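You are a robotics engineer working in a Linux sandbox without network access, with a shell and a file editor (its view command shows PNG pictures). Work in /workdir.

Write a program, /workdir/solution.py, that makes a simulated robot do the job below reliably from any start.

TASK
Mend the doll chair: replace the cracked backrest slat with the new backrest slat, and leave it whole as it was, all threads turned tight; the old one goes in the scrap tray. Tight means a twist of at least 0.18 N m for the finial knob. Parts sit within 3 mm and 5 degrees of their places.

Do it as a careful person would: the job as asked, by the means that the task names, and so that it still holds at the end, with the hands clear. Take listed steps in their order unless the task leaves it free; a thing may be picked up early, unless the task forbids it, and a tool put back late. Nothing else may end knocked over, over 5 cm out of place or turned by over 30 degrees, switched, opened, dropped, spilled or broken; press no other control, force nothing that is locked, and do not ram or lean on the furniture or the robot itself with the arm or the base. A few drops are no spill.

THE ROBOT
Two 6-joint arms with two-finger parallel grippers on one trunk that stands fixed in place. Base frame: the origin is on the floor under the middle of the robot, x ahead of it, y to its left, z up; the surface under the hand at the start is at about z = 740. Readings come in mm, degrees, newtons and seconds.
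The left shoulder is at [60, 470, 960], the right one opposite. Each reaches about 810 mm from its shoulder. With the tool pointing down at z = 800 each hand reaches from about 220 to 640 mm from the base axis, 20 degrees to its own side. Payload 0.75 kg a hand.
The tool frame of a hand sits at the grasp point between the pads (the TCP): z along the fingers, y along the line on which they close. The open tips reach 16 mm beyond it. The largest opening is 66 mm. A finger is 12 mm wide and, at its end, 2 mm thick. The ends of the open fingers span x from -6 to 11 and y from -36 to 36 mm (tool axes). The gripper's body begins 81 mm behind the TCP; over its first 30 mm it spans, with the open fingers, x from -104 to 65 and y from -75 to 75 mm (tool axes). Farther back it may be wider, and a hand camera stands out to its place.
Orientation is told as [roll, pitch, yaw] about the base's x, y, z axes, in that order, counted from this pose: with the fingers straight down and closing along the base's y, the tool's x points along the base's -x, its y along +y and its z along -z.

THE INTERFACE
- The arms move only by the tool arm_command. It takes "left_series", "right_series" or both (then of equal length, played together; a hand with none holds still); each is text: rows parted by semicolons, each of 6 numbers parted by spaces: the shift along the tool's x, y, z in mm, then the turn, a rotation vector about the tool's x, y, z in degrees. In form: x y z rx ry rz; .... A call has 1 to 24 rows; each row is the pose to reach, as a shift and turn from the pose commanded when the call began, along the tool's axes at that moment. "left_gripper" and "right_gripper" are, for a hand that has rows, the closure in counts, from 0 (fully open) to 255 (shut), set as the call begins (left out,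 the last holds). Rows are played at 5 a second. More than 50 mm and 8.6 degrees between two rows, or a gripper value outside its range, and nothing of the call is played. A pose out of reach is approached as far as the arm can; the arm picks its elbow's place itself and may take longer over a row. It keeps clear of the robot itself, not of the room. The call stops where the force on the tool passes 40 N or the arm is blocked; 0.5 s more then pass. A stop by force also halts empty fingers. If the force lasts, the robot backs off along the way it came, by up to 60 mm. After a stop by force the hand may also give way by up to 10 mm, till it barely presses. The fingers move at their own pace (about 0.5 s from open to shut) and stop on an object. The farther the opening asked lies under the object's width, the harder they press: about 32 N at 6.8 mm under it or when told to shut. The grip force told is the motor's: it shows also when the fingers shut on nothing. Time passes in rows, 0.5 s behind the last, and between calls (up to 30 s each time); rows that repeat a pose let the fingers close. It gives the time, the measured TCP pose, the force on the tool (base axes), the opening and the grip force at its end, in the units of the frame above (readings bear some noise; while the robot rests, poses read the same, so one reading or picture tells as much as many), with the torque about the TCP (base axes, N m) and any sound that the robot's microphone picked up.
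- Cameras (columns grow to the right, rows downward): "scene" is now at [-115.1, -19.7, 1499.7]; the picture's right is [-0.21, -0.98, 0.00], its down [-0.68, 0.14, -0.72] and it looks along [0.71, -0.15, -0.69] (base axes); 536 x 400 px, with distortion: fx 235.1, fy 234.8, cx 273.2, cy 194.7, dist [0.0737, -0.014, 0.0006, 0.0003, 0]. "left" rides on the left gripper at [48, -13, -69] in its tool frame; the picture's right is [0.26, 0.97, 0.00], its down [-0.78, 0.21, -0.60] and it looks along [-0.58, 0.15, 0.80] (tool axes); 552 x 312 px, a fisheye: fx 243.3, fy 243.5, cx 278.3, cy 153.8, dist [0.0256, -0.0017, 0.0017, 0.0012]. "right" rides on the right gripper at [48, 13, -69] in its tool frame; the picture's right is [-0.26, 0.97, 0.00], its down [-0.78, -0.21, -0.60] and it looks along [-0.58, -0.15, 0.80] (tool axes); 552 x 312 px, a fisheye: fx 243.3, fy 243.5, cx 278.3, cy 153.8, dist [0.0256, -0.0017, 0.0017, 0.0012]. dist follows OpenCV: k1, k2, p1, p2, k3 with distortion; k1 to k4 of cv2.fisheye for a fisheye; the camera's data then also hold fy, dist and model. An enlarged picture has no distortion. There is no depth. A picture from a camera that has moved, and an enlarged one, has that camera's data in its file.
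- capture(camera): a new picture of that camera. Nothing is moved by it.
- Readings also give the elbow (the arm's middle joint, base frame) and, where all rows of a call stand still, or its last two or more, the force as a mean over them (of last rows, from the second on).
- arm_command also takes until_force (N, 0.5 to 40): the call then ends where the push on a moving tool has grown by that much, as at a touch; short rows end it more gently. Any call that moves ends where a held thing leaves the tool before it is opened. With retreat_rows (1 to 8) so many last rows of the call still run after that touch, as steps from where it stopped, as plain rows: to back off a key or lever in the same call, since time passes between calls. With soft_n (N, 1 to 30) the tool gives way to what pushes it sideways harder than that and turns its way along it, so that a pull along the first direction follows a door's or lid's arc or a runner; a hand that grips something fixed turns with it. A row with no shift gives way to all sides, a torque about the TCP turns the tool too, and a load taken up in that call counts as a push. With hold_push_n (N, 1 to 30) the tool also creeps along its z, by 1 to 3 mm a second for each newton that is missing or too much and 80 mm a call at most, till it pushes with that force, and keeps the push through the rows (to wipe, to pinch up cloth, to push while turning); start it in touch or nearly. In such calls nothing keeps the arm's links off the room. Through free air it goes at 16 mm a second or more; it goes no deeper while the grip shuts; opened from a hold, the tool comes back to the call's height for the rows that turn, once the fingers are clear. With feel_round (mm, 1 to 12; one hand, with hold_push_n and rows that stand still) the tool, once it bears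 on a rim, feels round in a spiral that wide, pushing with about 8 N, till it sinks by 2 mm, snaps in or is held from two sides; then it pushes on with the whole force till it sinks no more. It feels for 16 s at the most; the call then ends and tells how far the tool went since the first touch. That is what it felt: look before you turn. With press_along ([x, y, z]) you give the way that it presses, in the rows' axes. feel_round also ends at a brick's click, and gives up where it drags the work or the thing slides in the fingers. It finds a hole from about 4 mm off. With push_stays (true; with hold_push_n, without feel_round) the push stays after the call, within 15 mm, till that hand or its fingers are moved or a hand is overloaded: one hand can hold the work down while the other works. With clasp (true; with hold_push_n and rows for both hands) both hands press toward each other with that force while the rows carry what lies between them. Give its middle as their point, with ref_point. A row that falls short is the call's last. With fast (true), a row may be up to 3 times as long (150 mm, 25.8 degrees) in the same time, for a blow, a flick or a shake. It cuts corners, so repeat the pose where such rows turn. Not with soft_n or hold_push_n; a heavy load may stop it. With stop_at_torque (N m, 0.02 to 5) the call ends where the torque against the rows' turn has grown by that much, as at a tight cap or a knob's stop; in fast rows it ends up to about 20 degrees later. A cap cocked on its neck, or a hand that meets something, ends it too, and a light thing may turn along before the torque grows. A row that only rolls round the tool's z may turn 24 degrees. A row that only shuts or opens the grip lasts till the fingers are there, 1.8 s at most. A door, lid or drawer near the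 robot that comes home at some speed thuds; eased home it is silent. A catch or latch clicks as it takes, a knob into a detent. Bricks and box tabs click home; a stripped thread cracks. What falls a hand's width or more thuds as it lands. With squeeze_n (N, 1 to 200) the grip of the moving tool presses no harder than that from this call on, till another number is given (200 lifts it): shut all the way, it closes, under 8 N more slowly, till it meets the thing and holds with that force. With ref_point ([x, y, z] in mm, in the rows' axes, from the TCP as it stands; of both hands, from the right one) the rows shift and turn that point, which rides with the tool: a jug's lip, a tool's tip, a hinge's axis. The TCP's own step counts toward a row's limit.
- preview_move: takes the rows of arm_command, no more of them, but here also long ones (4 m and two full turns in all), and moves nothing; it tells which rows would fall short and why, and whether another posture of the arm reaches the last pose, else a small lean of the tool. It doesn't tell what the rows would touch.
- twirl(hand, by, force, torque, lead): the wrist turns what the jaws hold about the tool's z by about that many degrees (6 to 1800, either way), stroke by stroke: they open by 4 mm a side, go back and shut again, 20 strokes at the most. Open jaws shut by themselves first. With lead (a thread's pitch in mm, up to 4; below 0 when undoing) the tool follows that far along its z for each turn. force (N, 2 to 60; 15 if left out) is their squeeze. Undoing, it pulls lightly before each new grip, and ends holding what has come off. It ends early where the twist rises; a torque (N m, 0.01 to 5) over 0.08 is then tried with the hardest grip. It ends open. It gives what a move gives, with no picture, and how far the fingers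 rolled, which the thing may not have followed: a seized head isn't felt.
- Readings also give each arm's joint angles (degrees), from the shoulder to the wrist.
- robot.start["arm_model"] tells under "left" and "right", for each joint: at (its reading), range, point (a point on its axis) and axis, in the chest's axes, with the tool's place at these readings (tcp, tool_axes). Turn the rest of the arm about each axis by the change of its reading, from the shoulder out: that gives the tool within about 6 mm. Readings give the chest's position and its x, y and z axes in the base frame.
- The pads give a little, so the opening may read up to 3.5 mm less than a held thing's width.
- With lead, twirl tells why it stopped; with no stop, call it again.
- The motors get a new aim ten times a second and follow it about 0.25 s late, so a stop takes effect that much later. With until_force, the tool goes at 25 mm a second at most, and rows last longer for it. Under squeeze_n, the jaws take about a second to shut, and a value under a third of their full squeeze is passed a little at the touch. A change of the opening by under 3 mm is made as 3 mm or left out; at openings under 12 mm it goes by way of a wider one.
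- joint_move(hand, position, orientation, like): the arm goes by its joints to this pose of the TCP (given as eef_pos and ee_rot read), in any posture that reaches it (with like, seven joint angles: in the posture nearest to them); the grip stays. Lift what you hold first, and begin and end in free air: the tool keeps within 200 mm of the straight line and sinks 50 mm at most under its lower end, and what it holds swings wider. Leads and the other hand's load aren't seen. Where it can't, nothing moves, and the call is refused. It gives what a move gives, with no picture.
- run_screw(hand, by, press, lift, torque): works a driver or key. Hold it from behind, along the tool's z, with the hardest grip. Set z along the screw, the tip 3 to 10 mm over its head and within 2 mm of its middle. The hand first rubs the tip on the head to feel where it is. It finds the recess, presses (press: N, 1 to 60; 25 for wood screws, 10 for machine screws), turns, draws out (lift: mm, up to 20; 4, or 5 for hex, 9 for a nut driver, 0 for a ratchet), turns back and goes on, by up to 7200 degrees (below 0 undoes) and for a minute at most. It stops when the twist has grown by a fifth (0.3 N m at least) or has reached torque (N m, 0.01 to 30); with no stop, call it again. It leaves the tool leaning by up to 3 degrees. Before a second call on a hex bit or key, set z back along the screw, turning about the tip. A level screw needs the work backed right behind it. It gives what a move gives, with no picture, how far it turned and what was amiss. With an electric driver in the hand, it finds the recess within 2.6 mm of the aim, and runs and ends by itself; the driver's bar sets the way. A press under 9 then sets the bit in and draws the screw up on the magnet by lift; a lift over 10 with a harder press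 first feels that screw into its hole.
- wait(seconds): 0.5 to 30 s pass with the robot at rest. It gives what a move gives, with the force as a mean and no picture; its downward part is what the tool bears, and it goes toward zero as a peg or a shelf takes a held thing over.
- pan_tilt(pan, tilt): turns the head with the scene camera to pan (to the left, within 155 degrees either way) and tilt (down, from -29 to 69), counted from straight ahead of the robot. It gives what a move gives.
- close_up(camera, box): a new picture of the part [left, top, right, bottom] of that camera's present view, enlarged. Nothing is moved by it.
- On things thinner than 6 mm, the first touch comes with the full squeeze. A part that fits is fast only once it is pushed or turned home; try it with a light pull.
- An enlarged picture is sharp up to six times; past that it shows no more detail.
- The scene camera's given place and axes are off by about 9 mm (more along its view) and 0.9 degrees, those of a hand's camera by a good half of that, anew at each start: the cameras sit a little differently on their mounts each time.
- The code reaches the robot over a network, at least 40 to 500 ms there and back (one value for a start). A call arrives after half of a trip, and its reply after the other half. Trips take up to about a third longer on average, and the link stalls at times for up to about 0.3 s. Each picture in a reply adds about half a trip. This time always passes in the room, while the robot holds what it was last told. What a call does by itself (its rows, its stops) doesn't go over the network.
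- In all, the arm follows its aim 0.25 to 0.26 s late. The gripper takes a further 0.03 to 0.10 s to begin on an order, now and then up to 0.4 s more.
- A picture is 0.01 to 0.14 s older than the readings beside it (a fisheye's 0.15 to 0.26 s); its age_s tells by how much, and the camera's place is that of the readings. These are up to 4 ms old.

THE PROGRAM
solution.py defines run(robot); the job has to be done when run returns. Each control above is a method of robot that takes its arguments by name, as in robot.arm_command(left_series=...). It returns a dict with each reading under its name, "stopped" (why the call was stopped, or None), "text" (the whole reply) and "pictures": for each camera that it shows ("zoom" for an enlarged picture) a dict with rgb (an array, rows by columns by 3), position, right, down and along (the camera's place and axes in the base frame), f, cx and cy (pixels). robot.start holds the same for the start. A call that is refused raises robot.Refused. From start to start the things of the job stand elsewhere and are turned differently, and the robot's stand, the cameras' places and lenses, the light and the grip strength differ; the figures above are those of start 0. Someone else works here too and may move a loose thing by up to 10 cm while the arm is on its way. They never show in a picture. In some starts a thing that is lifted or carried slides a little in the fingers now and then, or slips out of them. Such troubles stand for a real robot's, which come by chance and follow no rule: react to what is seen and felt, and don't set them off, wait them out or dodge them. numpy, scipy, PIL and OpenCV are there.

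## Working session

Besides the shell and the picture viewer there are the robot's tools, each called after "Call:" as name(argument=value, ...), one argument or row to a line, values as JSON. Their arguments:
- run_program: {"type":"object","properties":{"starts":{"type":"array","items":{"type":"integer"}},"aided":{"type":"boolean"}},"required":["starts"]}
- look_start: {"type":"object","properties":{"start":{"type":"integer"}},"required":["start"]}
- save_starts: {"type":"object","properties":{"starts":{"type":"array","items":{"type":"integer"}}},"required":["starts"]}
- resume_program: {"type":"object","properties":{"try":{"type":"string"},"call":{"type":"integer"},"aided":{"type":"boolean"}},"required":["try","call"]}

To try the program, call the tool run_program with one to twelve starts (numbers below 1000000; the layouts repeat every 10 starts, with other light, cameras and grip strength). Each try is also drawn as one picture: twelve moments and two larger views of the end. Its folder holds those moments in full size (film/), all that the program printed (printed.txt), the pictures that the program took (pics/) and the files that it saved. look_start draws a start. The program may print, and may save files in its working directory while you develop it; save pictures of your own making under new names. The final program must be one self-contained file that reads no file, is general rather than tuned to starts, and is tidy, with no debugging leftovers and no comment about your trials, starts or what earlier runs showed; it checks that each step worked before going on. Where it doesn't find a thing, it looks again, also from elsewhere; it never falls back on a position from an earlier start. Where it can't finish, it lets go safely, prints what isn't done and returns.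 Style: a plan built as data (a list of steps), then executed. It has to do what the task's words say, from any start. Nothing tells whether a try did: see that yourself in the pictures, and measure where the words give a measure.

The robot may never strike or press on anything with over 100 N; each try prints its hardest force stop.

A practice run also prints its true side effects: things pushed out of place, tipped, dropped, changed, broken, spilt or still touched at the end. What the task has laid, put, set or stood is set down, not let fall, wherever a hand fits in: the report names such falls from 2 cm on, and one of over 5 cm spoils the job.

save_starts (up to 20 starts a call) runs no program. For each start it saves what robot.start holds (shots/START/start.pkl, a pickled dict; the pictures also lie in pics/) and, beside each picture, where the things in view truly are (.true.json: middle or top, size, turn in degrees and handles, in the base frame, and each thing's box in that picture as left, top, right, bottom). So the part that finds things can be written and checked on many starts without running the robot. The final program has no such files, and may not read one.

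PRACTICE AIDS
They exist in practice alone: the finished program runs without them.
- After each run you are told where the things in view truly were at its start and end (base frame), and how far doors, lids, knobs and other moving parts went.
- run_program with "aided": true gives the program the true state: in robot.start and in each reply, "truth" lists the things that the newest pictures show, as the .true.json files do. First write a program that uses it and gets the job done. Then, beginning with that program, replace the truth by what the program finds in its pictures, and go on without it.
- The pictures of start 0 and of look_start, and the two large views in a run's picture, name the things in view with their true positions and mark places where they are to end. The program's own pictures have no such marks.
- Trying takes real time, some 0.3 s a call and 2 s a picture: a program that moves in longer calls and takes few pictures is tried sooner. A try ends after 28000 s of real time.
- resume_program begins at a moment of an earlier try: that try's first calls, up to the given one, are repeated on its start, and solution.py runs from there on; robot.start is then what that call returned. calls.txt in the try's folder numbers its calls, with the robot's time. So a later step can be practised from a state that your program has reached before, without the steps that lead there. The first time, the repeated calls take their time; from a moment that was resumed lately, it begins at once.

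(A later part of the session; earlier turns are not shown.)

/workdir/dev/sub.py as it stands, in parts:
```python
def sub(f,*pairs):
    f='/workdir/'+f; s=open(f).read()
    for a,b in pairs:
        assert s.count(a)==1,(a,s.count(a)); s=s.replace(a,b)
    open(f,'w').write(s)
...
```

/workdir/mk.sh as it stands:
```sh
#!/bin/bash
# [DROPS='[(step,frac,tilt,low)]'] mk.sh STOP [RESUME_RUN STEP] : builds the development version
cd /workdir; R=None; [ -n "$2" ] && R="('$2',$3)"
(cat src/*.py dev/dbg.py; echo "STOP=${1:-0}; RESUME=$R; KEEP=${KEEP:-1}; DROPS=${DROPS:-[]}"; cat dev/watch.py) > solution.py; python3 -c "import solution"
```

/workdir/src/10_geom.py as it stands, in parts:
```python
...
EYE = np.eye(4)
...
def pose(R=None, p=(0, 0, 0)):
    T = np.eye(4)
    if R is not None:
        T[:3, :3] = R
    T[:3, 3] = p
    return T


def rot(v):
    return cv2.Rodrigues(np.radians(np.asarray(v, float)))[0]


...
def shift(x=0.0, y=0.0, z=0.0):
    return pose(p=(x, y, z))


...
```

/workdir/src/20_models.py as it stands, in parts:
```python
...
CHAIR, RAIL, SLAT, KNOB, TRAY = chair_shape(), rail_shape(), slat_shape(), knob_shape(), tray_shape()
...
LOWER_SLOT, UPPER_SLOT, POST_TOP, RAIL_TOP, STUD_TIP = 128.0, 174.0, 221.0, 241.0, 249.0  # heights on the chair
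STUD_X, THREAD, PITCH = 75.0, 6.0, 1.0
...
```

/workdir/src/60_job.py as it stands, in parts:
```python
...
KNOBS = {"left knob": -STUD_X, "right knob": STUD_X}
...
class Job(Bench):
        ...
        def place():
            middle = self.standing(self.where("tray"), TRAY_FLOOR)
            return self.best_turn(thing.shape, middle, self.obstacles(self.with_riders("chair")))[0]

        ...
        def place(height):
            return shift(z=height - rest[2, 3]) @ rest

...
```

```bash
cd /workdir && sed -n 1,400p src/60_job.py
```

```text
# ---------------------------------------------------------------- the steps of the job

KNOBS = {"left knob": -STUD_X, "right knob": STUD_X}
ASIDE = {"left": pose(DOWN, (300, 360, 1130)), "right": pose(DOWN, (370, -480, 1080))}
HEAD = (-20, 50)
WORK_AREA = np.array(list(product((230, 680), (-640, 100), (TABLE, TABLE + 200))))  # what the right arm reaches
MIDDLE = flat(430, -250, -90)
OVER_GRIP = 36.0  # with the tool this far over its grip, the fingertips clear any of the parts
OVER_PLACE = 45.0  # a part this far over its place clears the tray's rim
CRAMPED = 4.0  # with less room round it than this, the hand does not take a part in the usual way
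DRAW = 60  # so far the chair is drawn forward, to free a part that has fallen behind it

# Where else a part may be than it is believed to be: slid in the fingers, or not down on its seat.
SLIDES = [(0, 0, z, 0, turn, 0)
          for z, turn in ((0, 7), (0, -7), (-7, 0), (0, 16), (0, -16), (-7, 10), (-7, -10), (0, 28), (0, -28))]
RAISED = [(0, 0, z, 0, 0, 0) for z in (-5, 5, 12, 20)]

# The left camera faces the backrest from over the seat; the left fingers press on the seat. In the chair's frame.
WATCH = pose(rot((-121, 0, 0)), (0, -260, 300))
STEADY = [pose(rz(90) @ rot((0, -lean, 0)) @ rz(180) @ DOWN, (x, -112, 140))
          for x, lean in ((0, 40), (15, 46), (30, 50), (45, 52))]

TURN_HEIGHT = RAIL_TOP + 29  # of the tool, while it turns a knob
TURN_OPENING = 38
FULL_THREAD = 360 * THREAD / PITCH  # degrees from free to snug
SNUG, TIGHT, AIM_TORQUE = 0.14, 0.28, 0.33  # readings in N m, with the wrist's friction; a twist of 0.18 is asked


class Job(Bench):
    """Each step first looks how things stand, so that it can be taken up again after trouble."""

    def __init__(self, robot):
        super().__init__(robot)
        self.seats = {"cracked slat": shift(z=LOWER_SLOT), "sound slat": shift(z=UPPER_SLOT), "rail": shift(z=POST_TOP),
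                      **{name: shift(x, 0, RAIL_TOP) for name, x in KNOBS.items()}}
        self.things["chair"] = Thing(CHAIR, "table", MIDDLE)
        for name, seat in self.seats.items():
            self.things[name] = Thing(KNOB if name in KNOBS else RAIL if name == "rail" else SLAT, "chair", seat)
        for name in KNOBS:
            self.things[name].at = self.seats[name] @ pose(rz(KNOB.period / 2))
        self.left_task = self.home = None
        self.drawn = 0
        self.to_park = [*KNOBS, "rail", "sound slat"]
        self.screwed = dict.fromkeys(KNOBS, FULL_THREAD)

    # ------------------------------------------------------------ finding things

    def overview(self):
        return self.shot("scene", WORK_AREA, 0)

    def vantage(self, T):
        """The tool pose, clear of the walls, from which the right camera has a free view of a thing gripped at T."""
        T = T @ se3((22, 0, 0, 0, 11, 0))
        inward = unit((MIDDLE[:3, 3] - T[:3, 3]) * (1, 1, 0))
        lack = max(0, 28 - self.margin("room", xf(T, HAND.skin)))
        return self.right.overhead(shift(*(1.3 * lack * inward)) @ T)

    def surroundings(self, name, radius):
        far = radius + self.things[name].shape.size[0] / 2
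        return self.where(name)[:3, 3] + list(product((-far, far), (-far, far), (0, 40)))

    def find(self, name):
        """Seeks a thing all over the table: with the head camera, then with the hand's from several places."""
        self.right.travel(ASIDE["right"])
        middle = self.standing(MIDDLE)
        if self.search(self.overview(), name, middle, 380):
            return
        for bearing, yaw in ((-5, 0), (20, 0), (40, 20), (40, 80), (15, -90)):
            place = self.right.shoulder + rz(bearing) @ (340, 0, TRAVEL - self.right.shoulder[2] + 20)
            self.right.travel(pose(rz(yaw) @ DOWN, place))
            ahead = self.standing(self.right.pose @ shift(x=-120))
            shot = self.shot("right", xf(ahead, list(product((-200, 200), (-250, 250), [0]))))
            if self.search(shot, name, ahead, 260):
                return
        raise Trouble(f"the {name} is nowhere to be seen")

    def sight(self, name):
        """Looks from above for a part on the table, and seeks it if it is gone. One that has moved may have pushed
        its neighbours."""
        last = self.where(name)
        for _ in range(2):
            self.face(name)
            self.right.travel(self.vantage(self.where(name) @ self.things[name].shape.grip))
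            shot = self.shot("right", self.surroundings(name, 90))
            if self.follow(shot, name):
                for other in self.neighbours(name) if gap(last, self.where(name))[0] > 12 else []:
                    self.follow(shot, other, 40)
                return
            self.find(name)
        raise Trouble(f"the hand's camera does not recognise the {name}")

    def neighbours(self, name):
        """The parts of the chair that lie near a thing on the table."""
        points = xf(self.where(name), self.things[name].shape.skin)
        return [other for other in self.resting_on("table")
                if other != name and other in self.seats and clearance(points, self.obstacles([other])) < 40]

    def confirm(self, name):
        """Measures a thing on the table from close by."""
        last = self.where(name)
        seen = self.look([name], ["right"], xf(last, self.things[name].shape.corners))
        if seen < SURE:
            shot, turn = self.shot("right", self.surroundings(name, 25)), 180 if name in KNOBS else 15
            seen = self.search(shot, name, self.standing(last), 25, turn, max(seen + 0.05, RECOGNISED)) or seen
        if not seen or gap(last, self.where(name))[0] > 20:
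            raise Trouble(f"the {name} is not where it should be")

    def take_stock(self):
        """Notes which of the larger things on the table have been moved since they were last seen."""
        shot = self.overview()
        for name in self.resting_on("table"):
            last = self.standing(self.where(name))
            if name not in ("chair", "cracked slat", *KNOBS) and not self.search(shot, name, last, 15, 10):
                self.search(shot, name, last, 140)

    def cameras(self):
        return ("right", "scene", "left") if self.left_task == "watch" else ("right", "scene")

    def measure(self, name, alternatives=(), need=CONFIRMED):
        """Measures the chair and a part on it or held over it. Returns the part's pose in the chair's frame."""
        thing, believed = self.things[name], self.things[name].at
        for again in (False, True):
            if again:
                last = self.standing(self.where("chair"))
                self.search(self.shot("scene", xf(last, CHAIR.corners), 12), "chair", last, 15, 10)
            points = np.vstack([xf(self.where("chair"), BACKREST), xf(self.where(name), thing.shape.corners)])
            seen = self.look(["chair", name], self.cameras(), points, alternatives, need)
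            at = inv(self.where("chair")) @ self.where(name) @ thing.shape.frame
            if seen and at[2, 3] > self.seats[name][2, 3] - 4:
                return at
            thing.at = believed
        raise Trouble(f"the chair or the {name} is not where it should be")

    def measure_chair(self):
        """Measures the chair. From above it shows mostly its rail, if that is on it."""
        if self.things["rail"].on == "chair":
            self.measure("rail")
            self.things["rail"].at = self.seats["rail"]
        elif not self.look(["chair"], self.cameras(), xf(self.where("chair"), BACKREST)):
            raise Trouble("the chair is not where it should be")

    def ends(self, name):
        """The ends of a part's foot, or of the chair's top."""
        half = self.things[name].shape.whole.size[0] / 2 * (name not in KNOBS)
        return [(-half, 0, 0), (half, 0, 0)] if name != "chair" else [(-60, 0, 230), (60, 0, 230)]

    def misplacement(self, name, at, seat):
        """How far the foot of a part lies across the chair, along it and above it from a seat, at worst."""
        miss = xf(at, self.ends(name)) - xf(seat, self.ends(name))
        return np.abs(miss[:, 1]).max(), np.abs(miss[:, 0]).max(), miss[:, 2].max()

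    # ------------------------------------------------------------ getting ready

    def survey(self):
        self.left.move(ASIDE["left"], opening=66)
        self.turn_head(*HEAD)
        self.find("chair")

    def learn_arm(self):
        """Looks at the chair from several sides, to learn how the right arm's readings err."""
        arm, sightings = self.right, []
        for aside, pitch, roll, opening in ((-45, 10, 0, 66), (-25, 25, 12, 50), (0, 30, -15, 50), (15, 10, 15, 50),
                                            (50, 20, -12, 66), (75, 10, 10, 40), (15, 15, -10, 66)):
            W = self.where("chair")
            for lean, far in product((0, 12), range(280, 420, 15)):
                R = rz(arm.bearing(W) + aside) @ rot((0, -pitch - lean, 0)) @ DOWN @ rot((roll, 0, 0))
                T = pose(R, xf(W, CHAIR_CENTRE) - R @ xf(arm.mount, far * unit(np.array([0, -0.15, 1]))))
                if T[2, 3] > TRAVEL and arm.reaches(T):
                    arm.travel(T, opening)
                    sighting = self.sight_chair("right", 8)
                    if sighting:
                        sightings.append((*sighting, arm.q, arm.reading("opening")))
                    break
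        if len(sightings) < 4:
            self.find("chair")
            raise Trouble("the hand's camera did not recognise the chair often enough")
        self.calibrate(sightings)

    def take_inventory(self):
        self.right.travel(ASIDE["right"], 66)
        self.align_head()
        shot = self.shot("scene", xf(self.where("chair"), BACKREST))
        if self.darkness(shot, "sound slat") > self.darkness(shot, "cracked slat") + 0.05:
            self.seats["sound slat"], self.seats["cracked slat"] = shift(z=LOWER_SLOT), shift(z=UPPER_SLOT)
            for name in ("sound slat", "cracked slat"):
                self.things[name].at = self.seats[name]
            self.to_park.remove("sound slat")
        self.seats["new slat"] = self.seats["cracked slat"]
        for name, shape in (("tray", TRAY), ("new slat", SLAT)):
            self.things[name] = Thing(shape, "lost", MIDDLE)
            self.find(name)
        self.right.travel(ASIDE["right"])
        self.map_table(self.overview()[1])

    # ------------------------------------------------------------ the left hand

    @staticmethod
    def way_off_seat(T):
        return shift(z=30) @ T, shift(z=70) @ T @ shift(z=-60)

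    def left_off_seat(self):
        if self.left_task == "steady":
            self.left.resync()
            self.left.move(*self.way_off_seat(self.left.goal), step=20)
            self.left.resync()  # the push has left the commanded pose lower than the hand was
            self.left_task = None

    def left_aside(self):
        self.left_off_seat()
        self.left.move(shift(z=60) @ self.left.goal if self.left_task else ASIDE["left"], ASIDE["left"], opening=66)
        self.left_task = None

    def watch(self):
        """Brings the left camera in front of the backrest, and learns from the chair where it truly is."""
        if self.left_task == "watch":
            return
        arm = self.left
        self.left_off_seat()
        arm.move(inv(self.left_fix) @ self.where("chair") @ WATCH @ inv(arm.mount), opening=66)
        sighting = self.sight_chair("left", 12)
        if not sighting:
            raise Trouble("the left camera does not recognise the chair")
        self.left_fix = self.where("chair") @ sighting[1] @ inv(arm.pose @ arm.mount)
        self.left_task = "watch"

    def steady(self):
        """Holds the chair down by its seat, so that it does not turn with a knob."""
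        if self.left_task == "steady":
            return
        self.watch()
        arm, poses = self.left, [inv(self.left_fix) @ self.where("chair") @ T for T in STEADY]
        T = next((T for T in poses if arm.reaches(shift(z=50) @ T, *self.way_off_seat(T))), poses[-1])
        arm.move(self.way_off_seat(T)[1], step=25, opening=0)
        arm.move(self.way_off_seat(T)[0], T, step=12)
        self.left_task = "steady"
        down = [float(v) for v in -arm.commanded[2, :3]]
        arm.send(np.zeros((20, 6)), hold_push_n=22, push_stays=True, press_along=down)

    # ------------------------------------------------------------ room for things

    def hand_room(self, G, obstacles):
        """The free space round the hand at G; negative where it does not fit, or is not within easy reach."""
        joints = [self.right.angles(T) for T in (G, shift(z=OVER_GRIP + 10) @ G)]
        if any(q is None or abs(q[3]) > 70 for q in joints):
            return -100.0
        points = np.maximum(xf(G, HAND.skin), (-np.inf, -np.inf, self.floor + TRAY_FLOOR + 2 * CRAMPED))
        return min(clearance(points, obstacles), self.margin("room", points) - 15)

    def best_turn(self, shape, T, obstacles, enough=20):
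        """Of the poses that look like T, the nearest at which the hand has room enough, with that room."""
        turns = sorted(np.arange(0, 360, shape.period), key=lambda turn: abs(wrap(turn)))
        options = [(T @ pose(rz(turn))) for turn in turns]
        rooms = [min(self.hand_room(option @ shape.grip, obstacles), enough) for option in options]
        return options[int(np.argmax(rooms))], max(rooms)

    def face(self, name):
        """Counts a part on the table as turned the way that suits the hand, and tells the hand's room at it.
        A part that was laid aside is taken the same way round if it can be."""
        thing, enough = self.things[name], 6 if name in ("rail", "sound slat") else 20
        thing.at, room = self.best_turn(thing.shape, upright(thing.at), self.obstacles(self.others(name)), enough)
        return room

    def spare_grip(self, name):
        """A grip for a part in a tight spot, if any: leaning, off its middle, or round a knob from another side."""
        shape, obstacles = self.things[name].shape, self.obstacles(self.others(name))
        spots = [(part * shape.span, 0) for part in (0, -0.5, 0.5, -1, 1)]
        if shape.whole is KNOB:
            spots = [(0, turn) for turn in (0, 90, 45, 135)]
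        grips = [shift(along) @ pose(rz(turn + back)) @ shape.grip @ pose(rot((0, lean, 0)))
                 for (along, turn), lean, back in product(spots, (0, -20, 20, -35, 35), (0, 180))]
        rooms = [min(self.hand_room(self.where(name) @ grip, obstacles), 2 * CRAMPED) for grip in grips]
        return grips[int(np.argmax(rooms))] if max(rooms) > 0 else None

    def parking(self, name):
        """A free spot for a part, far from the chair. The larger parts that are yet to come have first choice."""
        obstacles, chair = self.obstacles(self.others(name)), self.where("chair")[:2, 3]
        steps = np.arange(-520, 521, 15)
        spots = [self.right.shoulder[:2] + d for d in product(steps, steps) if 270 < np.hypot(*d) < 520]
        spots = sorted((spot for spot in spots if self.margin("table", spot[None]) > 25),
                       key=lambda spot: -np.linalg.norm(spot - chair))
        coming = [other for other in self.to_park if self.things[other].on == "chair" and other != name]
        for part in sorted([name] + coming, key=lambda other: -self.things[other].shape.size[0]):
            shape, best = self.things[part].shape, (-np.inf, None)
            grips = [shape.grip] + [inv(self.things[name].at)] * (part == name)
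            for yaw, spot in product((180, 90, 270, 0), spots):
                T = flat(*spot, yaw, self.floor)
                points = xf(T, shape.skin)
                room = min(self.margin("table", points) - 15, self.margin("room", xf(T @ shape.grip, HAND.skin)) - 35)
                if room > best[0]:
                    room = min(room, clearance(points, obstacles) - 35)
                if room > best[0]:
                    room = min(room, *(self.hand_room(T @ grip, obstacles) - 20 for grip in grips))
                if room > best[0]:
                    best = (room, T)
                if best[0] >= 0:
                    break
            if part == name:
                if best[0] < -12:
                    raise Trouble(f"there is no room on the table for the {name}")
                return best[1]
            obstacles.append((shape, best[1]))

    def chair_room(self, T):
        points = xf(T, CHAIR.skin[CHAIR.skin[:, 2] < 60])
        return min(clearance(points, self.obstacles(self.others("chair"))), self.margin("table", points))

    def work_place(self):
        """A pose of the chair with both knobs in easy reach of the right hand and the seat toward the left one."""
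        best = (-np.inf, None)
        for far, bearing, yaw in product((-15, 0, 15), (-5, 0, 5, 10), (-15, 0, 15)):
            x, y, _ = self.right.shoulder + rz(45 + bearing) @ (455 + far, 0, 0)
            T = flat(x, y, 165 + yaw, self.floor)
            chair = self.obstacles(self.with_riders("chair"), {"chair": T})
            rooms = [self.best_turn(SLAT, self.where(name), chair)[1] for name in ("new slat", "tray")]
            score = min(self.chair_room(T), *rooms) - 0.1 * abs(far) - 0.5 * abs(bearing) - 0.2 * abs(yaw)
            tops = [T @ shift(x, 0, 280) @ KNOB.grip for x in KNOBS.values()]
            helps = [T @ STEADY[0], T @ WATCH @ inv(self.left.mount)]
            if score > best[0] and self.right.reaches(*tops) and self.left.reaches(*helps):
                best = (score, T)
        if best[1] is None:
            raise Trouble("there is no place at which both hands reach the chair")
        return best[1]

    def chair_grip(self, places, rolls=(0,)):
        """A grip on the top rail at which the arm reaches the chair at all the places, and the same grip leant
        toward the seat as far as the first place asks. None where there is no such grip."""
        for elbow, roll, pitch in product((40, 28), rolls, (6, 12, 18)):
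            grip, leant = (CHAIR.grip @ pose(rot((lean, 0, 0)) @ rot((0, -pitch, 0))) for lean in (0, roll))
            tools = [places[0] @ leant] + [T @ grip for T in places[1:]]
            joints = [self.right.angles(shift(z=OVER_GRIP + 4) @ T) for T in tools]
            if all(q is not None and q[2] > elbow for q in joints):
                return grip, leant
        return None

    def route(self, goal, grip, leant):
        """A pose by way of which the chair's legs pass the things on the table and its rim."""
        start, best = self.where("chair"), (np.inf, None)

        def way(*poses):
            return [between(A, B, u) for A, B in zip(poses, poses[1:]) for u in np.linspace(0.15, 1, 6)]

        for part, turned, x, y in product((0.5, 1), (0.2, 0.5, 0.8), (0, 30, 60), (-30, 0, 30)):
            via = pose(between(start, goal, turned)[:3, :3], between(start, goal, part)[:3, 3] + (x, y, 0))
            cost = sum(max(0, 20 - self.chair_room(T)) ** 2 for T in way(start, via, goal))
            cost += gap(start, via)[0] + gap(via, goal)[0]
            tools = [shift(z=36) @ T for T in way(start @ leant, via @ grip, goal @ grip)]
            if cost < best[0] and self.right.reaches(*tools):
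                best = (cost, via)
        if best[1] is None:
            raise Trouble("the chair cannot be carried within the arm's reach")
        return best[1]

    # ------------------------------------------------------------ taking and leaving

    def settle(self, name, T, grip, within):
        """Brings the tool to rest at T, judged by the ends of the thing that it has or is to have at `grip`."""
        self.right.settle(T, xf(inv(grip) @ self.things[name].shape.frame, self.ends(name)), within)

    def enclose(self, name, grip):
        """Brings the open fingers round a thing. grip() tells the tool's pose in the thing's frame."""
        arm, thing = self.right, self.things[name]
        arm.travel(shift(z=OVER_GRIP + 4) @ self.where(name) @ grip(), thing.shape.width + 18)
        if thing.on == "chair":
            self.measure(name, RAISED)
        elif name == "chair":
            self.measure_chair()
        else:
            shape, last = thing.shape, thing.at
            self.confirm(name)
            if thing.shape is not shape or gap(last, thing.at)[1] > 30:
                raise Trouble(f"the {name} lies otherwise than it seemed from above")
        within = 3 if thing.on == "table" and thing.shape in (CHAIR, RAIL, SLAT) else 1.3
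        self.settle(name, shift(z=OVER_GRIP) @ upright(self.where(name)) @ grip(), grip(), within)
        arm.sink(OVER_GRIP, 4)
        if gap(arm.pose, arm.goal)[0] > 10:
            raise Trouble(f"the fingers have met something at the {name}")

    def holds(self, name):
        return -4.5 < self.right.reading("opening") - self.things[name].shape.width < 9

    def close_on(self, name):
        self.right.grip(0)
        if not self.holds(name):
            raise Trouble(f"the fingers did not close on the {name}")

    def release(self, name, on, T):
        """Opens, and draws back till the fingers are clear."""
        arm, thing = self.right, self.things[name]
        arm.grip(thing.shape.width + (10 if is_level(arm.goal) else 18))
        if on == "chair":
            thing.shape = thing.shape.whole
        self.note(name, on, T)
        arm.move(arm.goal @ shift(z=-OVER_GRIP - 8), step=8)

    def pick(self, name):
        """Takes a part off the chair or the table. A knob that is found on its head is first turned over."""
        thing = self.things[name]
        for _ in thing.shape.stances:
            if thing.on == "chair":
                self.watch()
```

```bash
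cd /workdir && sed -n 400,770p src/60_job.py; cat src/70_plan.py
```

```text
                self.watch()
                self.take(name, thing.shape.grip)
            elif thing.on != "hand":
                self.sight(name)
                for _ in range(4):
                    if self.face(name) >= CRAMPED and not self.drawn:
                        break
                    self.make_room(name)
                    self.sight(name)
                else:
                    raise Trouble(f"the {name} is still in a tight spot")
                self.take(name, thing.shape.grip)
            if thing.shape.tip <= 90:
                return
            self.turn_over(name)
        raise Trouble(f"the {name} stays on its head")

    def turn_over(self, name):
        """Lays the held part down with the hand leaning, in the stance that is next less tipped."""
        thing = self.things[name]
        stance = thing.shape.stances[thing.shape.stances.index(thing.shape) - 1]
        thing.shape, thing.at = stance, thing.at @ thing.shape.frame @ inv(stance.frame)
        self.lay(name, self.parking(name))

    def make_room(self, name):
        """Moves a neighbour out of the fingers' way, or else brings the part itself into the open. For a part
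        that lies close behind it, the chair is first drawn forward."""
        thing = self.things[name]
        for other in self.neighbours(name):
            rest = self.obstacles([third for third in self.others(name) if third != other])
            if min(self.best_turn(thing.shape, thing.at, rest)[1], self.face(other)) > CRAMPED:
                name, grip = other, self.things[other].shape.grip
                break
        else:
            grip = self.spare_grip(name)
        if grip is not None:
            self.take(name, grip)
            self.lay(name, self.parking(name))
        elif self.drawn or clearance(thing.at[None, :3, 3], self.obstacles(["chair"])) > 110:
            raise Trouble(f"there is no room for the hand at the {name}")
        self.draw_chair(DRAW if grip is None else 0)

    def draw_chair(self, to):
        """Slides the chair till it stands so far forward of its work place. It is gripped at a bare stud."""
        if to == self.drawn:
            return
        stud = next(x for name, x in KNOBS.items() if self.things[name].on != "chair")
        top = RAIL_TOP if self.things["rail"].on == "chair" else POST_TOP
        grip = shift(stud, 0, top - RAIL_TOP) @ CHAIR.grip @ pose(rot((0, -10, 0)))
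        self.watch()
        self.enclose("chair", lambda: grip)
        self.close_on("chair")
        goal, self.drawn = upright(self.where("chair")) @ shift(y=self.drawn - to), to
        self.right.move(goal @ grip, step=4)
        self.release("chair", "table", goal)
        self.measure_chair()

    def take(self, name, grip):
        self.enclose(name, lambda: grip)
        self.close_on(name)
        self.lift(name)

    def lift(self, name):
        """Raises the gripped part, and makes sure that the chair has not come along."""
        arm, thing = self.right, self.things[name]
        was, gripped = (thing.on, thing.at), arm.goal
        rise = 25 if thing.on == "table" else max(STUD_TIP + 16 - thing.at[2, 3], 22)
        self.note(name, "hand", self.where(name))
        thing.at[1, 3] = 0
        arm.move(shift(z=rise) @ gripped, step=4)
        if was[0] == "chair":
            try:
                free = self.measure(name, SLIDES)[2, 3] > STUD_TIP + 2
            except Trouble:
                free = self.look(["chair"], ["scene"], xf(self.where("chair"), CHAIR.corners)) and name not in KNOBS
            if not free:
                arm.move(gripped, step=4)
                thing.on, thing.at = was
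                raise Trouble(f"the {name} does not come off")

    def lay(self, name, T):
        """Sets the held part down at T."""
        arm, thing = self.right, self.things[name]
        arm.travel(shift(z=OVER_PLACE) @ T @ inv(thing.at))
        if not self.holds(name):
            raise Trouble(f"the {name} has left the fingers")
        self.look([name], ["right", "scene"], xf(self.where(name), thing.shape.corners), SLIDES)
        self.settle(name, shift(z=10) @ T @ inv(thing.at), inv(thing.at), 4)
        arm.sink(12, 2)
        self.release(name, "table", self.standing(self.where(name), T[2, 3] - self.floor))
        self.confirm(name)

    # ------------------------------------------------------------ taking the chair apart

    def carry_chair(self, goal):
        arm, chair = self.right, self.things["chair"]
        far, angle = gap(chair.at, goal)
        if far < 12 and angle < 8:
            return
        grips = self.chair_grip([chair.at, goal], (0, 4, 8, 12))
        if not grips:
            raise Trouble("the chair is out of reach")
        grip, leant = grips
        self.enclose("chair", lambda: leant)
        via = self.route(goal, grip, leant)
        self.close_on("chair")
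        self.home = chair.at if self.home is None else self.home
        chair.on, chair.at = "hand", inv(grip)
        arm.move(shift(z=32) @ arm.goal, step=6)
        arm.move(shift(z=32) @ via @ grip, shift(z=32) @ goal @ grip, step=12, turn=5)
        if not self.holds("chair"):
            raise Trouble("the chair has slid in the fingers")
        arm.move(goal @ grip, step=4)
        self.release("chair", "table", self.standing(self.where("chair")))
        self.measure_chair()

    def bring_chair(self):
        self.carry_chair(self.work_place())

    def grip_knob(self, name):
        """Brings the open fingers round a knob on its stud, square to two of its flats."""
        thing = self.things[name]

        def grip():
            square = np.round(-yaw_of(thing.at) / KNOB.period) * KNOB.period
            return pose(rz(square) @ KNOB.grip[:3, :3], (0, 0, TURN_HEIGHT - thing.at[2, 3]))

        self.enclose(name, grip)
        self.right.ease()

    def wrist_room(self, way):
        """How far the wrist can roll that way, in whole flats of a knob."""
        return KNOB.period * np.floor((self.right.limits[5, 1] - 6 - way * self.right.q[5]) / KNOB.period)

    def wind_back(self, name, way):
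        """Opens and rolls back as far as the wrist goes. Where the knob is then seen off the wrist's axis, as when
        the chair has crept, the hand is centred on it anew."""
        for anew in (False, True):
            if self.right.roll(-way * self.wrist_room(-way), wait=2, opening=TURN_OPENING):
                raise Trouble(f"the open hand was stopped at the {name}")
            if anew or self.centred(name):
                return
            self.release_knob(name)
            self.grip_knob(name)

    def centred(self, name):
        self.note_knob(name)
        self.things[name].at[:2, 3] = (inv(self.where("chair")) @ self.right.pose)[:2, 3]
        seen = self.look([name], ["right"], xf(self.where(name), KNOB.corners))
        return seen and np.linalg.norm(xf(inv(self.right.pose) @ self.where(name), KNOB.middle)[:2]) < 3

    def turn_knob(self, name, by, step=FAST_ROLL, wait=0):
        """Turns the knob; `wait` still rows let the fingers shut first."""
        if self.right.roll(by, step, wait, opening=0) or not self.holds(name):
            raise Trouble(f"the {name} does not turn with the fingers")
        self.screwed[name] += by

    def stroke(self, name, way, most):
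        """Takes a new grip on the knob, and turns it by at most so many degrees."""
        self.wind_back(name, way)
        self.turn_knob(name, way * min(self.wrist_room(way), KNOB.period * np.floor(most / KNOB.period)), wait=3)

    def note_knob(self, name):
        """Notes that a knob has turned with the fingers, and has gone along its thread."""
        height = RAIL_TOP + THREAD * np.clip(1 - self.screwed[name] / FULL_THREAD, 0, 1)
        turn = yaw_of(inv(self.where("chair")) @ self.right.pose @ inv(KNOB.grip))
        self.things[name].on, self.things[name].at = "chair", flat(KNOBS[name], 0, turn, height)

    def release_knob(self, name):
        self.note_knob(name)
        self.release(name, "chair", self.where(name))

    def unscrew(self, name):
        """Ends with the knob lifted off its stud. The thread is to end in the middle of the last stroke, so that the
        fingers never open on a loose knob."""
        if self.things[name].on != "chair":
            return
        self.steady()
        self.grip_knob(name)
        while self.screwed[name] > 200:
            self.stroke(name, -1, self.screwed[name] - 134)
        self.stroke(name, -1, 360)
        self.note_knob(name)
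        self.lift(name)

    def park(self, name):
        self.pick(name)
        self.take_stock()
        self.lay(name, self.parking(name))

    def scrap(self, name):
        thing = self.things[name]

        def place():
            middle = self.standing(self.where("tray"), TRAY_FLOOR)
            return self.best_turn(thing.shape, middle, self.obstacles(self.with_riders("chair")))[0]

        self.pick(name)
        if not self.follow(self.overview(), "tray"):
            self.find("tray")
        self.right.travel(shift(z=OVER_PLACE) @ place() @ inv(thing.at))
        self.confirm("tray")
        self.lay(name, place())
        if not self.in_tray(xf(self.where(name), thing.shape.corners)):
            raise Trouble(f"the {name} is not in the tray")

    # ------------------------------------------------------------ putting it together

    def seated(self, name, rest):
        across, along, above = self.misplacement(name, self.measure(name, RAISED), rest)
        return across < 4 and along < 2.5 and above < 2.2

    def mount(self, name):
        """Lowers a part into its grooves or onto its studs. A knob's thread is also started, unless the knob was
        found lying: such a part is brought with the fingers level, from behind."""
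        arm, thing = self.right, self.things[name]
        rest = self.seats[name] @ shift(z=THREAD * (name in KNOBS))
        self.watch()
        if thing.on == "chair" and self.seated(name, rest):
            return
        self.pick(name)
        height = self.enter(name, rest)
        if name in KNOBS:
            self.screwed[name] = 0.0
        else:
            room = 8 if name == "rail" and is_level(arm.goal) else 0  # for the finger under it
            arm.sink(height - rest[2, 3] + 2 - room, 4)
        if name in KNOBS and not is_level(arm.goal):
            self.steady()
            self.turn_knob(name, self.wrist_room(1), 12)
            self.stroke(name, 1, 360)
            self.release_knob(name)
        else:
            self.release(name, "chair", self.where("chair") @ rest)
        if is_level(arm.goal):
            arm.travel(shift(z=OVER_GRIP + 4) @ self.where(name) @ thing.shape.grip)
        if not self.seated(name, rest):
            raise Trouble(f"the {name} is not seated")

    def enter(self, name, rest):
        """Aligns the held part over its seat by eye, and sinks it till it has entered. Returns how low it was sent."""
        arm, thing = self.right, self.things[name]
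        slat = thing.shape.whole is SLAT
        mouth = POST_TOP if slat else STUD_TIP
        inside = max(mouth - 9, rest[2, 3] - 2)

        def place(height):
            return shift(z=height - rest[2, 3]) @ rest

        def tool(height, grip):
            return upright(self.where("chair") @ place(height)) @ inv(thing.shape.frame) @ grip

        def misplacement():
            at = self.measure(name, SLIDES)
            across, along, above = self.misplacement(name, at, place(mouth))
            return max(across, along), above, np.ptp(xf(at, self.ends(name))[:, 2])

        arm.travel(tool(STUD_TIP + 26, thing.shape.grip))
        if is_level(arm.goal):
            self.calibrate_here()
        self.measure(name, SLIDES)
        for attempt in range(7):
            self.settle(name, tool(STUD_TIP + 8, inv(thing.at)), inv(thing.at), 0.8)
            arm.sink(STUD_TIP + 4 - mouth)
            if misplacement()[0] < 1.2 + 0.15 * attempt:
                arm.sink(mouth + 4 - inside)
                aside, above, tilt = misplacement()
                if (aside < 1.6 and above < 0.5) if name in KNOBS else (aside < 3 and above < -3.5 and tilt < 5):
                    return inside
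            arm.move(shift(z=tool(STUD_TIP + 10, inv(thing.at))[2, 3] - arm.goal[2, 3]) @ arm.goal, step=8)
        raise Trouble(f"the {name} did not enter")

    def twist(self):
        return float(abs(self.right.read[:3, 2] @ self.right.reading("torque")))

    def tighten(self, name):
        """Runs a knob down nearly to the end of its thread, then turns it by small steps till the twist is there."""
        if self.things[name].on != "chair":
            self.mount(name)
        self.steady()
        self.grip_knob(name)
        while FULL_THREAD - self.screwed[name] > 134:
            self.stroke(name, 1, FULL_THREAD - self.screwed[name] - 89)
        twists = [SNUG, SNUG]
        while np.mean(twists[-2:]) < AIM_TORQUE and self.screwed[name] < FULL_THREAD + 900 and len(twists) < 90:
            regrip = len(twists) == 2 or self.right.q[5] > self.right.limits[5, 1] - 26
            if regrip:
                self.wind_back(name, 1)
            by = 15 if max(twists[-2:]) < SNUG else 3 if twists[-1] < AIM_TORQUE - 0.03 else 1.5
            self.turn_knob(name, by, 8, 3 * regrip)
            twists.append(self.twist())
        self.release_knob(name)
        self.watch()
        above = self.misplacement(name, self.measure(name, RAISED), self.seats[name])[2]
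        if np.mean(twists[-2:]) < TIGHT or above > 1.8:
            raise Trouble(f"the {name} is not tight")

    def return_chair(self):
        """Puts the chair where it stood, or as near to that as the reach and the things on the table allow."""
        self.clear_hands()
        if self.home is None:
            return
        self.take_stock()
        places = [shift(x, y) @ self.home for x, y in product(range(-40, 41, 10), repeat=2) if np.hypot(x, y) < 41]
        places.sort(key=lambda T: 0.05 * gap(T, self.home)[0] - min(self.chair_room(T), 5))
        self.carry_chair(next((T for T in places if self.chair_grip([T, self.where("chair")])), places[0]))

    def clear_hands(self):
        self.left_aside()
        self.right.travel(ASIDE["right"], None if self.resting_on("hand") else 66)

    # ------------------------------------------------------------ trouble

    def retreat(self):
        """Gets the right hand into free air: with a part if it still has one, but without the chair."""
        arm = self.right
        arm.resync()
        for name in self.resting_on("hand"):
            if name == "chair" and self.holds(name):
                arm.move(self.standing(self.where(name)) @ inv(self.things[name].at), step=4)
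            if name == "chair" or not self.holds(name):
                self.note(name, "table" if name == "chair" else "lost", self.standing(self.where(name)))
        if not self.resting_on("hand"):
            if arm.reading("finger_force") > 5:
                arm.grip(min(arm.reading("opening") + 14, 66))
            arm.move(arm.goal @ shift(z=-OVER_GRIP * is_level(arm.goal)), step=8)
        arm.move(arm.way_in(arm.goal)[-1], step=10)

    def recover(self, part=None):
        """After trouble: clears the hands, and sees where the chair and the part in question are. Only that part
        stays in the fingers, and only if it is seen to be held in the usual way."""
        self.retreat()
        self.clear_hands()
        if not self.maps:
            return
        last = self.standing(self.where("chair"))
        if not self.search(self.overview(), "chair", last, 15, 10):
            self.find("chair")
        for name in self.resting_on("hand"):
            thing = self.things[name]
            seen = self.look([name], ["right", "scene"], xf(self.where(name), thing.shape.corners), SLIDES, RECOGNISED)
            if name != part or not seen or max(gap(inv(thing.at), thing.shape.grip)) > 15:
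                self.lay(name, self.parking(name))
        if part and self.things[part].on in ("chair", "lost"):
            self.account_for(part)

    def account_for(self, name):
        """Looks if a part is at its seat on the chair. If not, it is lost."""
        thing, seat, last = self.things[name], self.seats[name], self.standing(self.where(name))
        if not any(self.seats[other] is seat for other in self.resting_on("chair") if other != name):
            self.watch()
            self.right.travel(self.vantage(self.where("chair") @ seat @ thing.shape.whole.grip))
            self.things[name] = Thing(thing.shape.whole, "chair", thing.at if thing.on == "chair" else seat)
            try:
                self.measure(name, RAISED, RECOGNISED)
                return
            except Trouble:
                pass
        self.things[name] = Thing(thing.shape, "lost", last)

    def give_up(self):
        """Sets down what the hand holds, and clears the hands."""
        self.retreat()
        for name in self.resting_on("hand"):
            self.lay(name, self.parking(name))
        self.clear_hands()
# ---------------------------------------------------------------- the plan
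# A step is what it does in words, the Job's method that does it, and that method's arguments.

PREPARATION = [("find the chair", Job.survey),
               ("learn how the right arm's readings err", Job.learn_arm),
               ("find the cracked slat, the new slat and the scrap tray", Job.take_inventory)]


def repair_plan(parts):
    """The steps of the repair; `parts` are those that lie over the cracked slat, from the top down."""
    plan = [("turn the chair toward both hands", Job.bring_chair)]
    for part in parts:
        if part in KNOBS:
            plan.append((f"unscrew the {part}", Job.unscrew, part))
        plan.append((f"lay the {part} aside", Job.park, part))
    plan += [("put the cracked slat in the scrap tray", Job.scrap, "cracked slat"),
             ("fit the new slat", Job.mount, "new slat")]
    for part in reversed(parts):
        plan.append((f"put the {part} back", Job.mount, part))
        if part in KNOBS:
            plan.append((f"tighten the {part}", Job.tighten, part))
    return plan + [("put the chair back where it stood", Job.return_chair), ("clear the hands", Job.clear_hands)]


def attempt(job, words, method, *arguments):
    """Tells if the method went through without trouble."""
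    try:
        method(job, *arguments)
        return True
    except (Trouble, job.robot.Refused, ValueError) as trouble:
        print(f"could not {words}: {trouble}")
        return False


def execute(job, plan, attempts=6):
    """Returns the steps that are left undone."""
    for index, (words, method, *arguments) in enumerate(plan):
        for _ in range(attempts):
            if attempt(job, words, method, *arguments):
                print("done:", words)
                break
            attempt(job, "see how things stand", Job.recover, *arguments)
        else:
            return plan[index:]
    return []


def run(robot):
    job = Job(robot)
    undone = execute(job, PREPARATION)
    plan = repair_plan(job.to_park)
    undone = undone + plan if undone else execute(job, plan)
    if undone:
        attempt(job, "let go safely", Job.give_up)
    for words, *_ in undone:
        print("not done:", words)
```

```bash
cd /workdir && cat dev/dbg.py dev/watch.py dev/sub.py dev/sum.sh dev/show.sh; ls runs | tail -30
```

```text
import pickle, time
from PIL import Image
np.set_printoptions(precision=2, suppress=True, linewidth=160)
def draw(pic, C, scene, names, k=1):
    im = cv2.resize(pic['rgb'], None, fx=k, fy=k, interpolation=cv2.INTER_CUBIC) if k != 1 else pic['rgb'].copy()
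    im = np.ascontiguousarray(im)
    for n in names:
        L = Outline(pic, C, scene, n, 4.0 / k)
        if not len(L.P): continue
        L.seek(3); good = (np.abs(L.miss(C, scene)) < 1.2) & (L.trust > .2)
        for u, g in zip(L.uv, good):
            u = np.round((u + 0.5) * k - 0.5).astype(int); im[u[1]:u[1]+2, u[0]:u[0]+2] = (0, 255, 0) if g else (255, 0, 255)
    return im
def truth(r, name):
    t = r['truth']; t = t['things'] if isinstance(t, dict) else t
    return [x for x in t if x['name'] == name]
def slim(p): return {k: v for k, v in p.items() if isinstance(k, str) and k not in ('features', 'colour')}
def sheet(rows,name):
    R=[]
    for r in rows:
        h=max(i.shape[0] for i in r); R.append(np.hstack([np.pad(i,((0,h-i.shape[0]),(0,4),(0,0))) for i in r]))
    w=max(i.shape[1] for i in R); Image.fromarray(np.vstack([np.pad(i,((0,4),(0,w-i.shape[1]),(0,0))) for i in R])).save(name)


# ======== development wrapper: logs, overlays, snapshots, resume
import os, sys, traceback
class Tape:
    def __init__(s, robot, n=0): s.r, s.n, s.start, s.log = robot, n, robot.start, []; s.Refused = robot.Refused; s.t = 0; s.truth = None
    def __getattr__(s, name):
        if name.startswith('__'): raise AttributeError(name)
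        def call(**kw):
            r = getattr(s.r, name)(**kw); s.n += 1; s.t = r.get('time', s.t); s.truth = r.get('truth', s.truth)
            s.log.append((s.n, name, kw, {k: v for k, v in r.items() if k not in ('pictures', 'text')}))
            extra = r.get('text', '').split('head pan')[-1][22:].strip() if name == 'arm_command' else ''
            extra = '' if 'stops so far' in extra and not r.get('stopped') and 'sound' not in extra else extra
            if r.get('stopped') or extra: print('   [call', s.n, 't', s.t, 'STOP' if r.get('stopped') else '', r.get('stopped') or '', extra.replace('\n', ' | ')[:160], ']')
            return r
        return call
_cnt = [0]; _last = {}
_fit = Bench.fit
def fit_(self, shots, names, first=None, *a, **k):
    at, f = _fit(self, shots, names, first, *a, **k)
    sc = min(f.agreement(n) for n in names)
    if sc >= _last.get('score', -1): _last.update(shape=self.things[names[-1]].shape, score=sc, shots=shots, names=names, at=at, fit=f)
    return at, f
Bench.fit = fit_
def _report(self, tag, ok, before, force=False):
    if 'fit' not in _last: print('   ', tag, ok, 'no guesses'); return
    shots, names, at, f = (_last[k] for k in ('shots', 'names', 'at', 'fit'))
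    th = self.things[names[-1]]; keep, th.shape = th.shape, _last['shape']; keep_on = th.on; th.on = 'table' if th.on == 'lost' else th.on; tag += f'L{th.shape.tip}' * (th.shape is not th.shape.whole)
    about = xf(self.where(names[0], at), self.things[names[0]].shape.middle); sc = {**self.scene(at), **self.hands()}
    _cnt[0] += 1; cams = f.x.reshape(-1, 6)[len(names):]
    ims = [cv2.resize(draw(p, orbit(C, v, about), sc, names), None, fx=.8, fy=.8, interpolation=cv2.INTER_AREA) for (_, p, C), v in zip(shots, cams)]
    Image.fromarray(np.hstack([np.pad(i, ((0, max(j.shape[0] for j in ims) - i.shape[0]), (0, 2), (0, 0))) for i in ims])).save(f'v{_cnt[0]:03d}.jpg', quality=88)
    if not ok or KEEP: pickle.dump((snap(self), [(c, slim(p), C) for c, p, C in shots], names, before), open(f'v{_cnt[0]:03d}.pkl', 'wb'))
    s = f'    v{_cnt[0]:03d} c{self.robot.n} t{self.robot.t:.0f} {tag} {"ok" if ok else "FAIL"}'
    for n in names:
        s += f' | {n} ' + ','.join(f'{c[0]}{t[0]:.0f}/{t[1]:.0f}' for (i, m), t in f.tally.items() if m == n for c in [shots[i][0]]) + f' d{six(inv(before[n]) @ at[n]).round(1)}'
    if len(names) == 1 and th.on == 'chair': s += f' ecc{xf(inv(self.right.pose) @ self.where(names[0], at), KNOB.middle).round(1)}'
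    if len(names) > 1: s += f' rel{six(inv(self.where("chair", at)) @ self.where(names[-1], at) @ th.shape.frame).round(1)}'
    th.shape = keep; th.on = keep_on; print(s.replace('  ', ' ').replace('[ ', '['))
_look, _search = Bench.look, Bench.search
def look_(self, names, *a, **k):
    _last.clear(); before = {n: self.things[n].at for n in names}; ok = _look(self, names, *a, **k); _report(self, 'look', ok, before); return ok
def search_(self, shot, name, near, radius, *a, **k):
    _last.clear(); before = {name: self.things[name].at}; ok = _search(self, shot, name, near, radius, *a, **k)
    if ok: _last.clear(); self.fit([shot], [name], None, (3,))
    if not ok or radius > 20 or shot[0] != 'scene': _report(self, f'search{radius}', ok, before)
    return ok
Bench.look, Bench.search = look_, search_
_sight = Bench.sight_chair
def sight_(self, camera, doubt):
    r = _sight(self, camera, doubt); print('    sight', camera, r and round(r[2].agreement(), 2)); return r
Bench.sight_chair = sight_
_cal = Bench.calibrate
def cal_(self, s):
    _cal(self, s); a = self.right
    print('    cal', a.offsets, six(inv(a.given_mount) @ a.mount), 'floor', round(self.floor, 1), 'res', np.array([gap(self.where('chair'), a.chain(q + a.offsets)[0] @ a.mount @ inv(C) @ shift(*CHAIR_CENTRE) @ shift(*-CHAIR_CENTRE))[1] for _, C, _, q, _ in s]))
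Bench.calibrate = cal_
_settle, _sink, _roll, _play = Arm.settle, Arm.sink, Arm.roll, Arm.play
def werr(a): return np.r_[a.pose[:3, 3] - a.goal[:3, 3], rotvec(a.pose[:3, :3] @ a.goal[:3, :3].T)].round(1)
def settle_(self, T, *a):
    n = self.robot.n; _settle(self, T, *a); print('     settle', self.robot.n - n, werr(self), end=';')
def sink_(self, *a):
    _sink(self, *a); print('     sink', werr(self), 'F', self.reading('ft_force'))
def roll_(self, by, *a, **k):
    r = _roll(self, by, *a, **k)
    if k.get('opening') == 0: print(f' r{by:.0f}:T{self.reading("torque")[2]}' + f',o{self.reading("opening")}' * bool(abs(by) > 20), end='')
    return r
Arm.settle, Arm.sink, Arm.roll = settle_, sink_, roll_
SHAPES = dict(CHAIR=CHAIR, RAIL=RAIL, SLAT=SLAT, KNOB=KNOB, TRAY=TRAY, LRAIL=RAIL.stances[1], LSLAT=SLAT.stances[1], LKNOB=KNOB.stances[1], MKNOB=KNOB.stances[2], UKNOB=KNOB.stances[3])
def snap(job):
    def arm(a): return {k: ({x: y for x, y in v.items() if x != 'pictures'} if k == 'reply' else slim(v) if k == 'lens' else v) for k, v in vars(a).items() if k != 'robot'}
    st = {k: v for k, v in vars(job).items() if k not in ('robot', 'left', 'right', 'things')}
    st['lenses'] = {k: slim(v) for k, v in job.lenses.items()}
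    st['arms'] = arm(job.left), arm(job.right); st['n'] = job.robot.n
    st['things'] = {n: ([k for k, s in SHAPES.items() if s is t.shape][0], t.on, t.at, {k: v for k, v in vars(t).items() if k not in ('shape', 'on', 'at')}) for n, t in job.things.items()}
    return st
def unsnap(st, robot):
    job = Job.__new__(Job); st = dict(st); job.robot = robot; robot.n = st.pop('n'); arms = []
    for d in st.pop('arms'):
        a = Arm.__new__(Arm); a.__dict__.update(d); a.robot = robot; arms.append(a)
        a.__dict__.setdefault('side', np.zeros(6)); a.__dict__.setdefault('usual_offsets', a.offsets)
    job.left, job.right = arms; job.things = {}
    for n, (s, on, at, more) in st.pop('things').items(): job.things[n] = Thing(SHAPES[s], on, at); job.things[n].__dict__.update(more)
    job.drawn = 0; job.screwed = dict.fromkeys(KNOBS, FULL_THREAD); job.__dict__.update(st); job.left.mount = job.left.given_mount; return job
_execute, _run = execute, run
_travel = Arm.travel; _job = [None]
def travel_(self, T, *a, **k):
    job = _job[0]; held = job.resting_on('hand') if job and self.hand == 'right' else []
    for d in list(DROPS):
        step, frac, tilt, low = d
        if frac == 'r':
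            rng = np.random.default_rng(int(abs(self.zero).sum() * 1000) + step); frac, tilt = -rng.uniform(0.1, 0.55), 0
        if held and _k[0] + 1 == step and not is_level(self.goal) and (frac < 0 or self.goal[2, 3] < 1040):
            DROPS.remove(d); A = self.overhead(self.goal); B = self.way_in(T)[0]
            P = A.copy(); P[:3, 3] += abs(frac) * (B[:3, 3] - A[:3, 3]); P[2, 3] -= low
            self.move(A, P, step=30)
            if tilt:
                try: self.move(P @ pose(rot((tilt, 0, 0))))
                except Trouble: self.move(P @ pose(rot((-tilt, 0, 0))))
            self.send(np.zeros((3, 6)), self.reading('opening') + 12); self.send(np.zeros((4, 6)), 0); self.move(P)
            print('   DEV DROP', held, 'at', P[:3, 3].round()); raise Trouble('dev drop')
    return _travel(self, T, *a, **k)
Arm.travel = travel_
_k = [0]
def execute(job, plan, *a):
    _job[0] = job
    def wrapped(method):
        def f(job, *args):
            method(job, *args); _k[0] += 1
            pickle.dump(snap(job), open(f'step{_k[0]:02d}.pkl', 'wb')); print(f'\n== step {_k[0]} call {job.robot.n} t {job.robot.t:.0f} real {time.time() - T0:.0f}', end=' ')
            if _k[0] == STOP: raise SystemExit
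        return f
    return _execute(job, [(w, wrapped(m), *r) for w, m, *r in plan], *a)
T0 = time.time()
def run(robot):
    tape = Tape(robot); out = sys.stdout; sys.stdout = open('dev.txt', 'w', buffering=1)
    try:
        if not RESUME: return _run(tape)
        job = unsnap(pickle.load(open(f'/workdir/runs/{RESUME[0]}/step{RESUME[1]:02d}.pkl', 'rb')), tape); _k[0] = RESUME[1]
        print('left undone', [w for w, *_ in execute(job, (PREPARATION + repair_plan(job.to_park))[RESUME[1]:])])
    except SystemExit: pass
    except Exception: traceback.print_exc(file=sys.stdout)
    finally: pickle.dump(tape.log, open('log.pkl', 'wb')); sys.stdout = out; print('steps', _k[0])
def sub(f,*pairs):
    f='/workdir/'+f; s=open(f).read()
    for a,b in pairs:
        assert s.count(a)==1,(a,s.count(a)); s=s.replace(a,b)
    open(f,'w').write(s)
def cut(f,a,b,new):
    f='/workdir/'+f; s=open(f).read(); assert s.count(a)==1,(a,s.count(a)); i=s.index(a); j=s.index(b,i+1) if b else len(s)
    open(f,'w').write(s[:i]+new+s[j:])
#!/bin/bash
# sum.sh RUN : one line per run with step times and troubles
for d in /workdir/runs/$1_start*; do echo "--- $(basename $d): $(grep -o '== step [0-9]* call [0-9]* t [0-9]*' $d/dev.txt | awk '{printf "%s@%s ", $3,$5; t=$7} END {print "t=" t}')"; grep -o "could not.*\|not done.*\|heard: [a-z ]*\|STOP.\{70\}\|^[A-Za-z.0-9]*[eE]rror.*" $d/dev.txt | cut -c1-140; done
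#!/bin/bash
# show.sh RUN FROM TO : the log between two steps, shortened
sed -n "/== step $2 /,/== step $3 /p" /workdir/runs/$1/dev.txt | sed -E 's/chair [rs][0-9][^|]*d\[([^ ]+ +[^ ]+)[^|]*\| /ch \1 /; s/  +/ /g; s/ F \[[^]]*\]//g; s/ look ok \|//; s/-0\. /0 /g; s/\. / /g' | cut -c1-${W:-260}
049_start70
049_start71
049_start72
049_start73
049_start74
049_start75
049_start76
049_start77
049_start78
049_start79
050_start80
050_start81
050_start82
050_start83
050_start84
050_start85
050_start86
050_start87
050_start88
050_start89
050_start90
050_start91
051_start80
051_start81
051_start82
051_start83
051_start85
051_start86
051_start88
051_start89
```

```bash
cd /workdir && python3 - <<'E'
exec(open('dev/sub.py').read())
sub('src/60_job.py',
('''        """Slides the chair till it stands so far forward of its work place. It is gripped at a bare stud."""
''','''        """Slides the chair, by its rail or else by a post, till it stands so far forward of its work place."""
'''),
('''        stud = next(x for name, x in KNOBS.items() if self.things[name].on != "chair")
        top = RAIL_TOP if self.things["rail"].on == "chair" else POST_TOP
        grip = shift(stud, 0, top - RAIL_TOP) @ CHAIR.grip @ pose(rot((0, -10, 0)))
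''','''        place = EYE if self.things["rail"].on == "chair" else shift(STUD_X, 0, POST_TOP - RAIL_TOP)
        grip = place @ CHAIR.grip @ pose(rot((0, -10, 0)))
'''))
E
DROPS='[(10,-0.13,0,0)]' ./mk.sh 10 050_start85 9; grep -n "DEV DROP\|could not" runs/051_start85/dev.txt | head; grep -n "DEV DROP\|could not" runs/051_start80/dev.txt | head -20
```

```text
37:   DEV DROP ['left knob'] at [ 470. -234. 1060.]
38:could not lay the left knob aside: dev drop
71:   DEV DROP ['right knob'] at [ 344. -207. 1060.]
72:could not lay the right knob aside: dev drop
94:   DEV DROP ['rail'] at [ 411. -196. 1060.]
95:could not lay the rail aside: dev drop
117:   DEV DROP ['sound slat'] at [ 383. -200. 1060.]
118:could not lay the sound slat aside: dev drop
123:could not lay the sound slat aside: there is no room for the hand at the sound slat
125:could not lay the sound slat aside: there is no room for the hand at the sound slat
37:   DEV DROP ['left knob'] at [ 415. -291. 1060.]
38:could not lay the left knob aside: dev drop
75:   DEV DROP ['right knob'] at [ 351. -300. 1060.]
76:could not lay the right knob aside: dev drop
92:   DEV DROP ['rail'] at [ 465. -333. 1060.]
93:could not lay the rail aside: dev drop
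111:   DEV DROP ['sound slat'] at [ 377. -224. 1060.]
112:could not lay the sound slat aside: dev drop
117:could not lay the sound slat aside: there is no room for the hand at the sound slat
119:could not lay the sound slat aside: there is no room for the hand at the sound slat
121:could not lay the sound slat aside: there is no room for the hand at the sound slat
123:could not lay the sound slat aside: there is no room for the hand at the sound slat
125:could not lay the sound slat aside: there is no room for the hand at the sound slat
```

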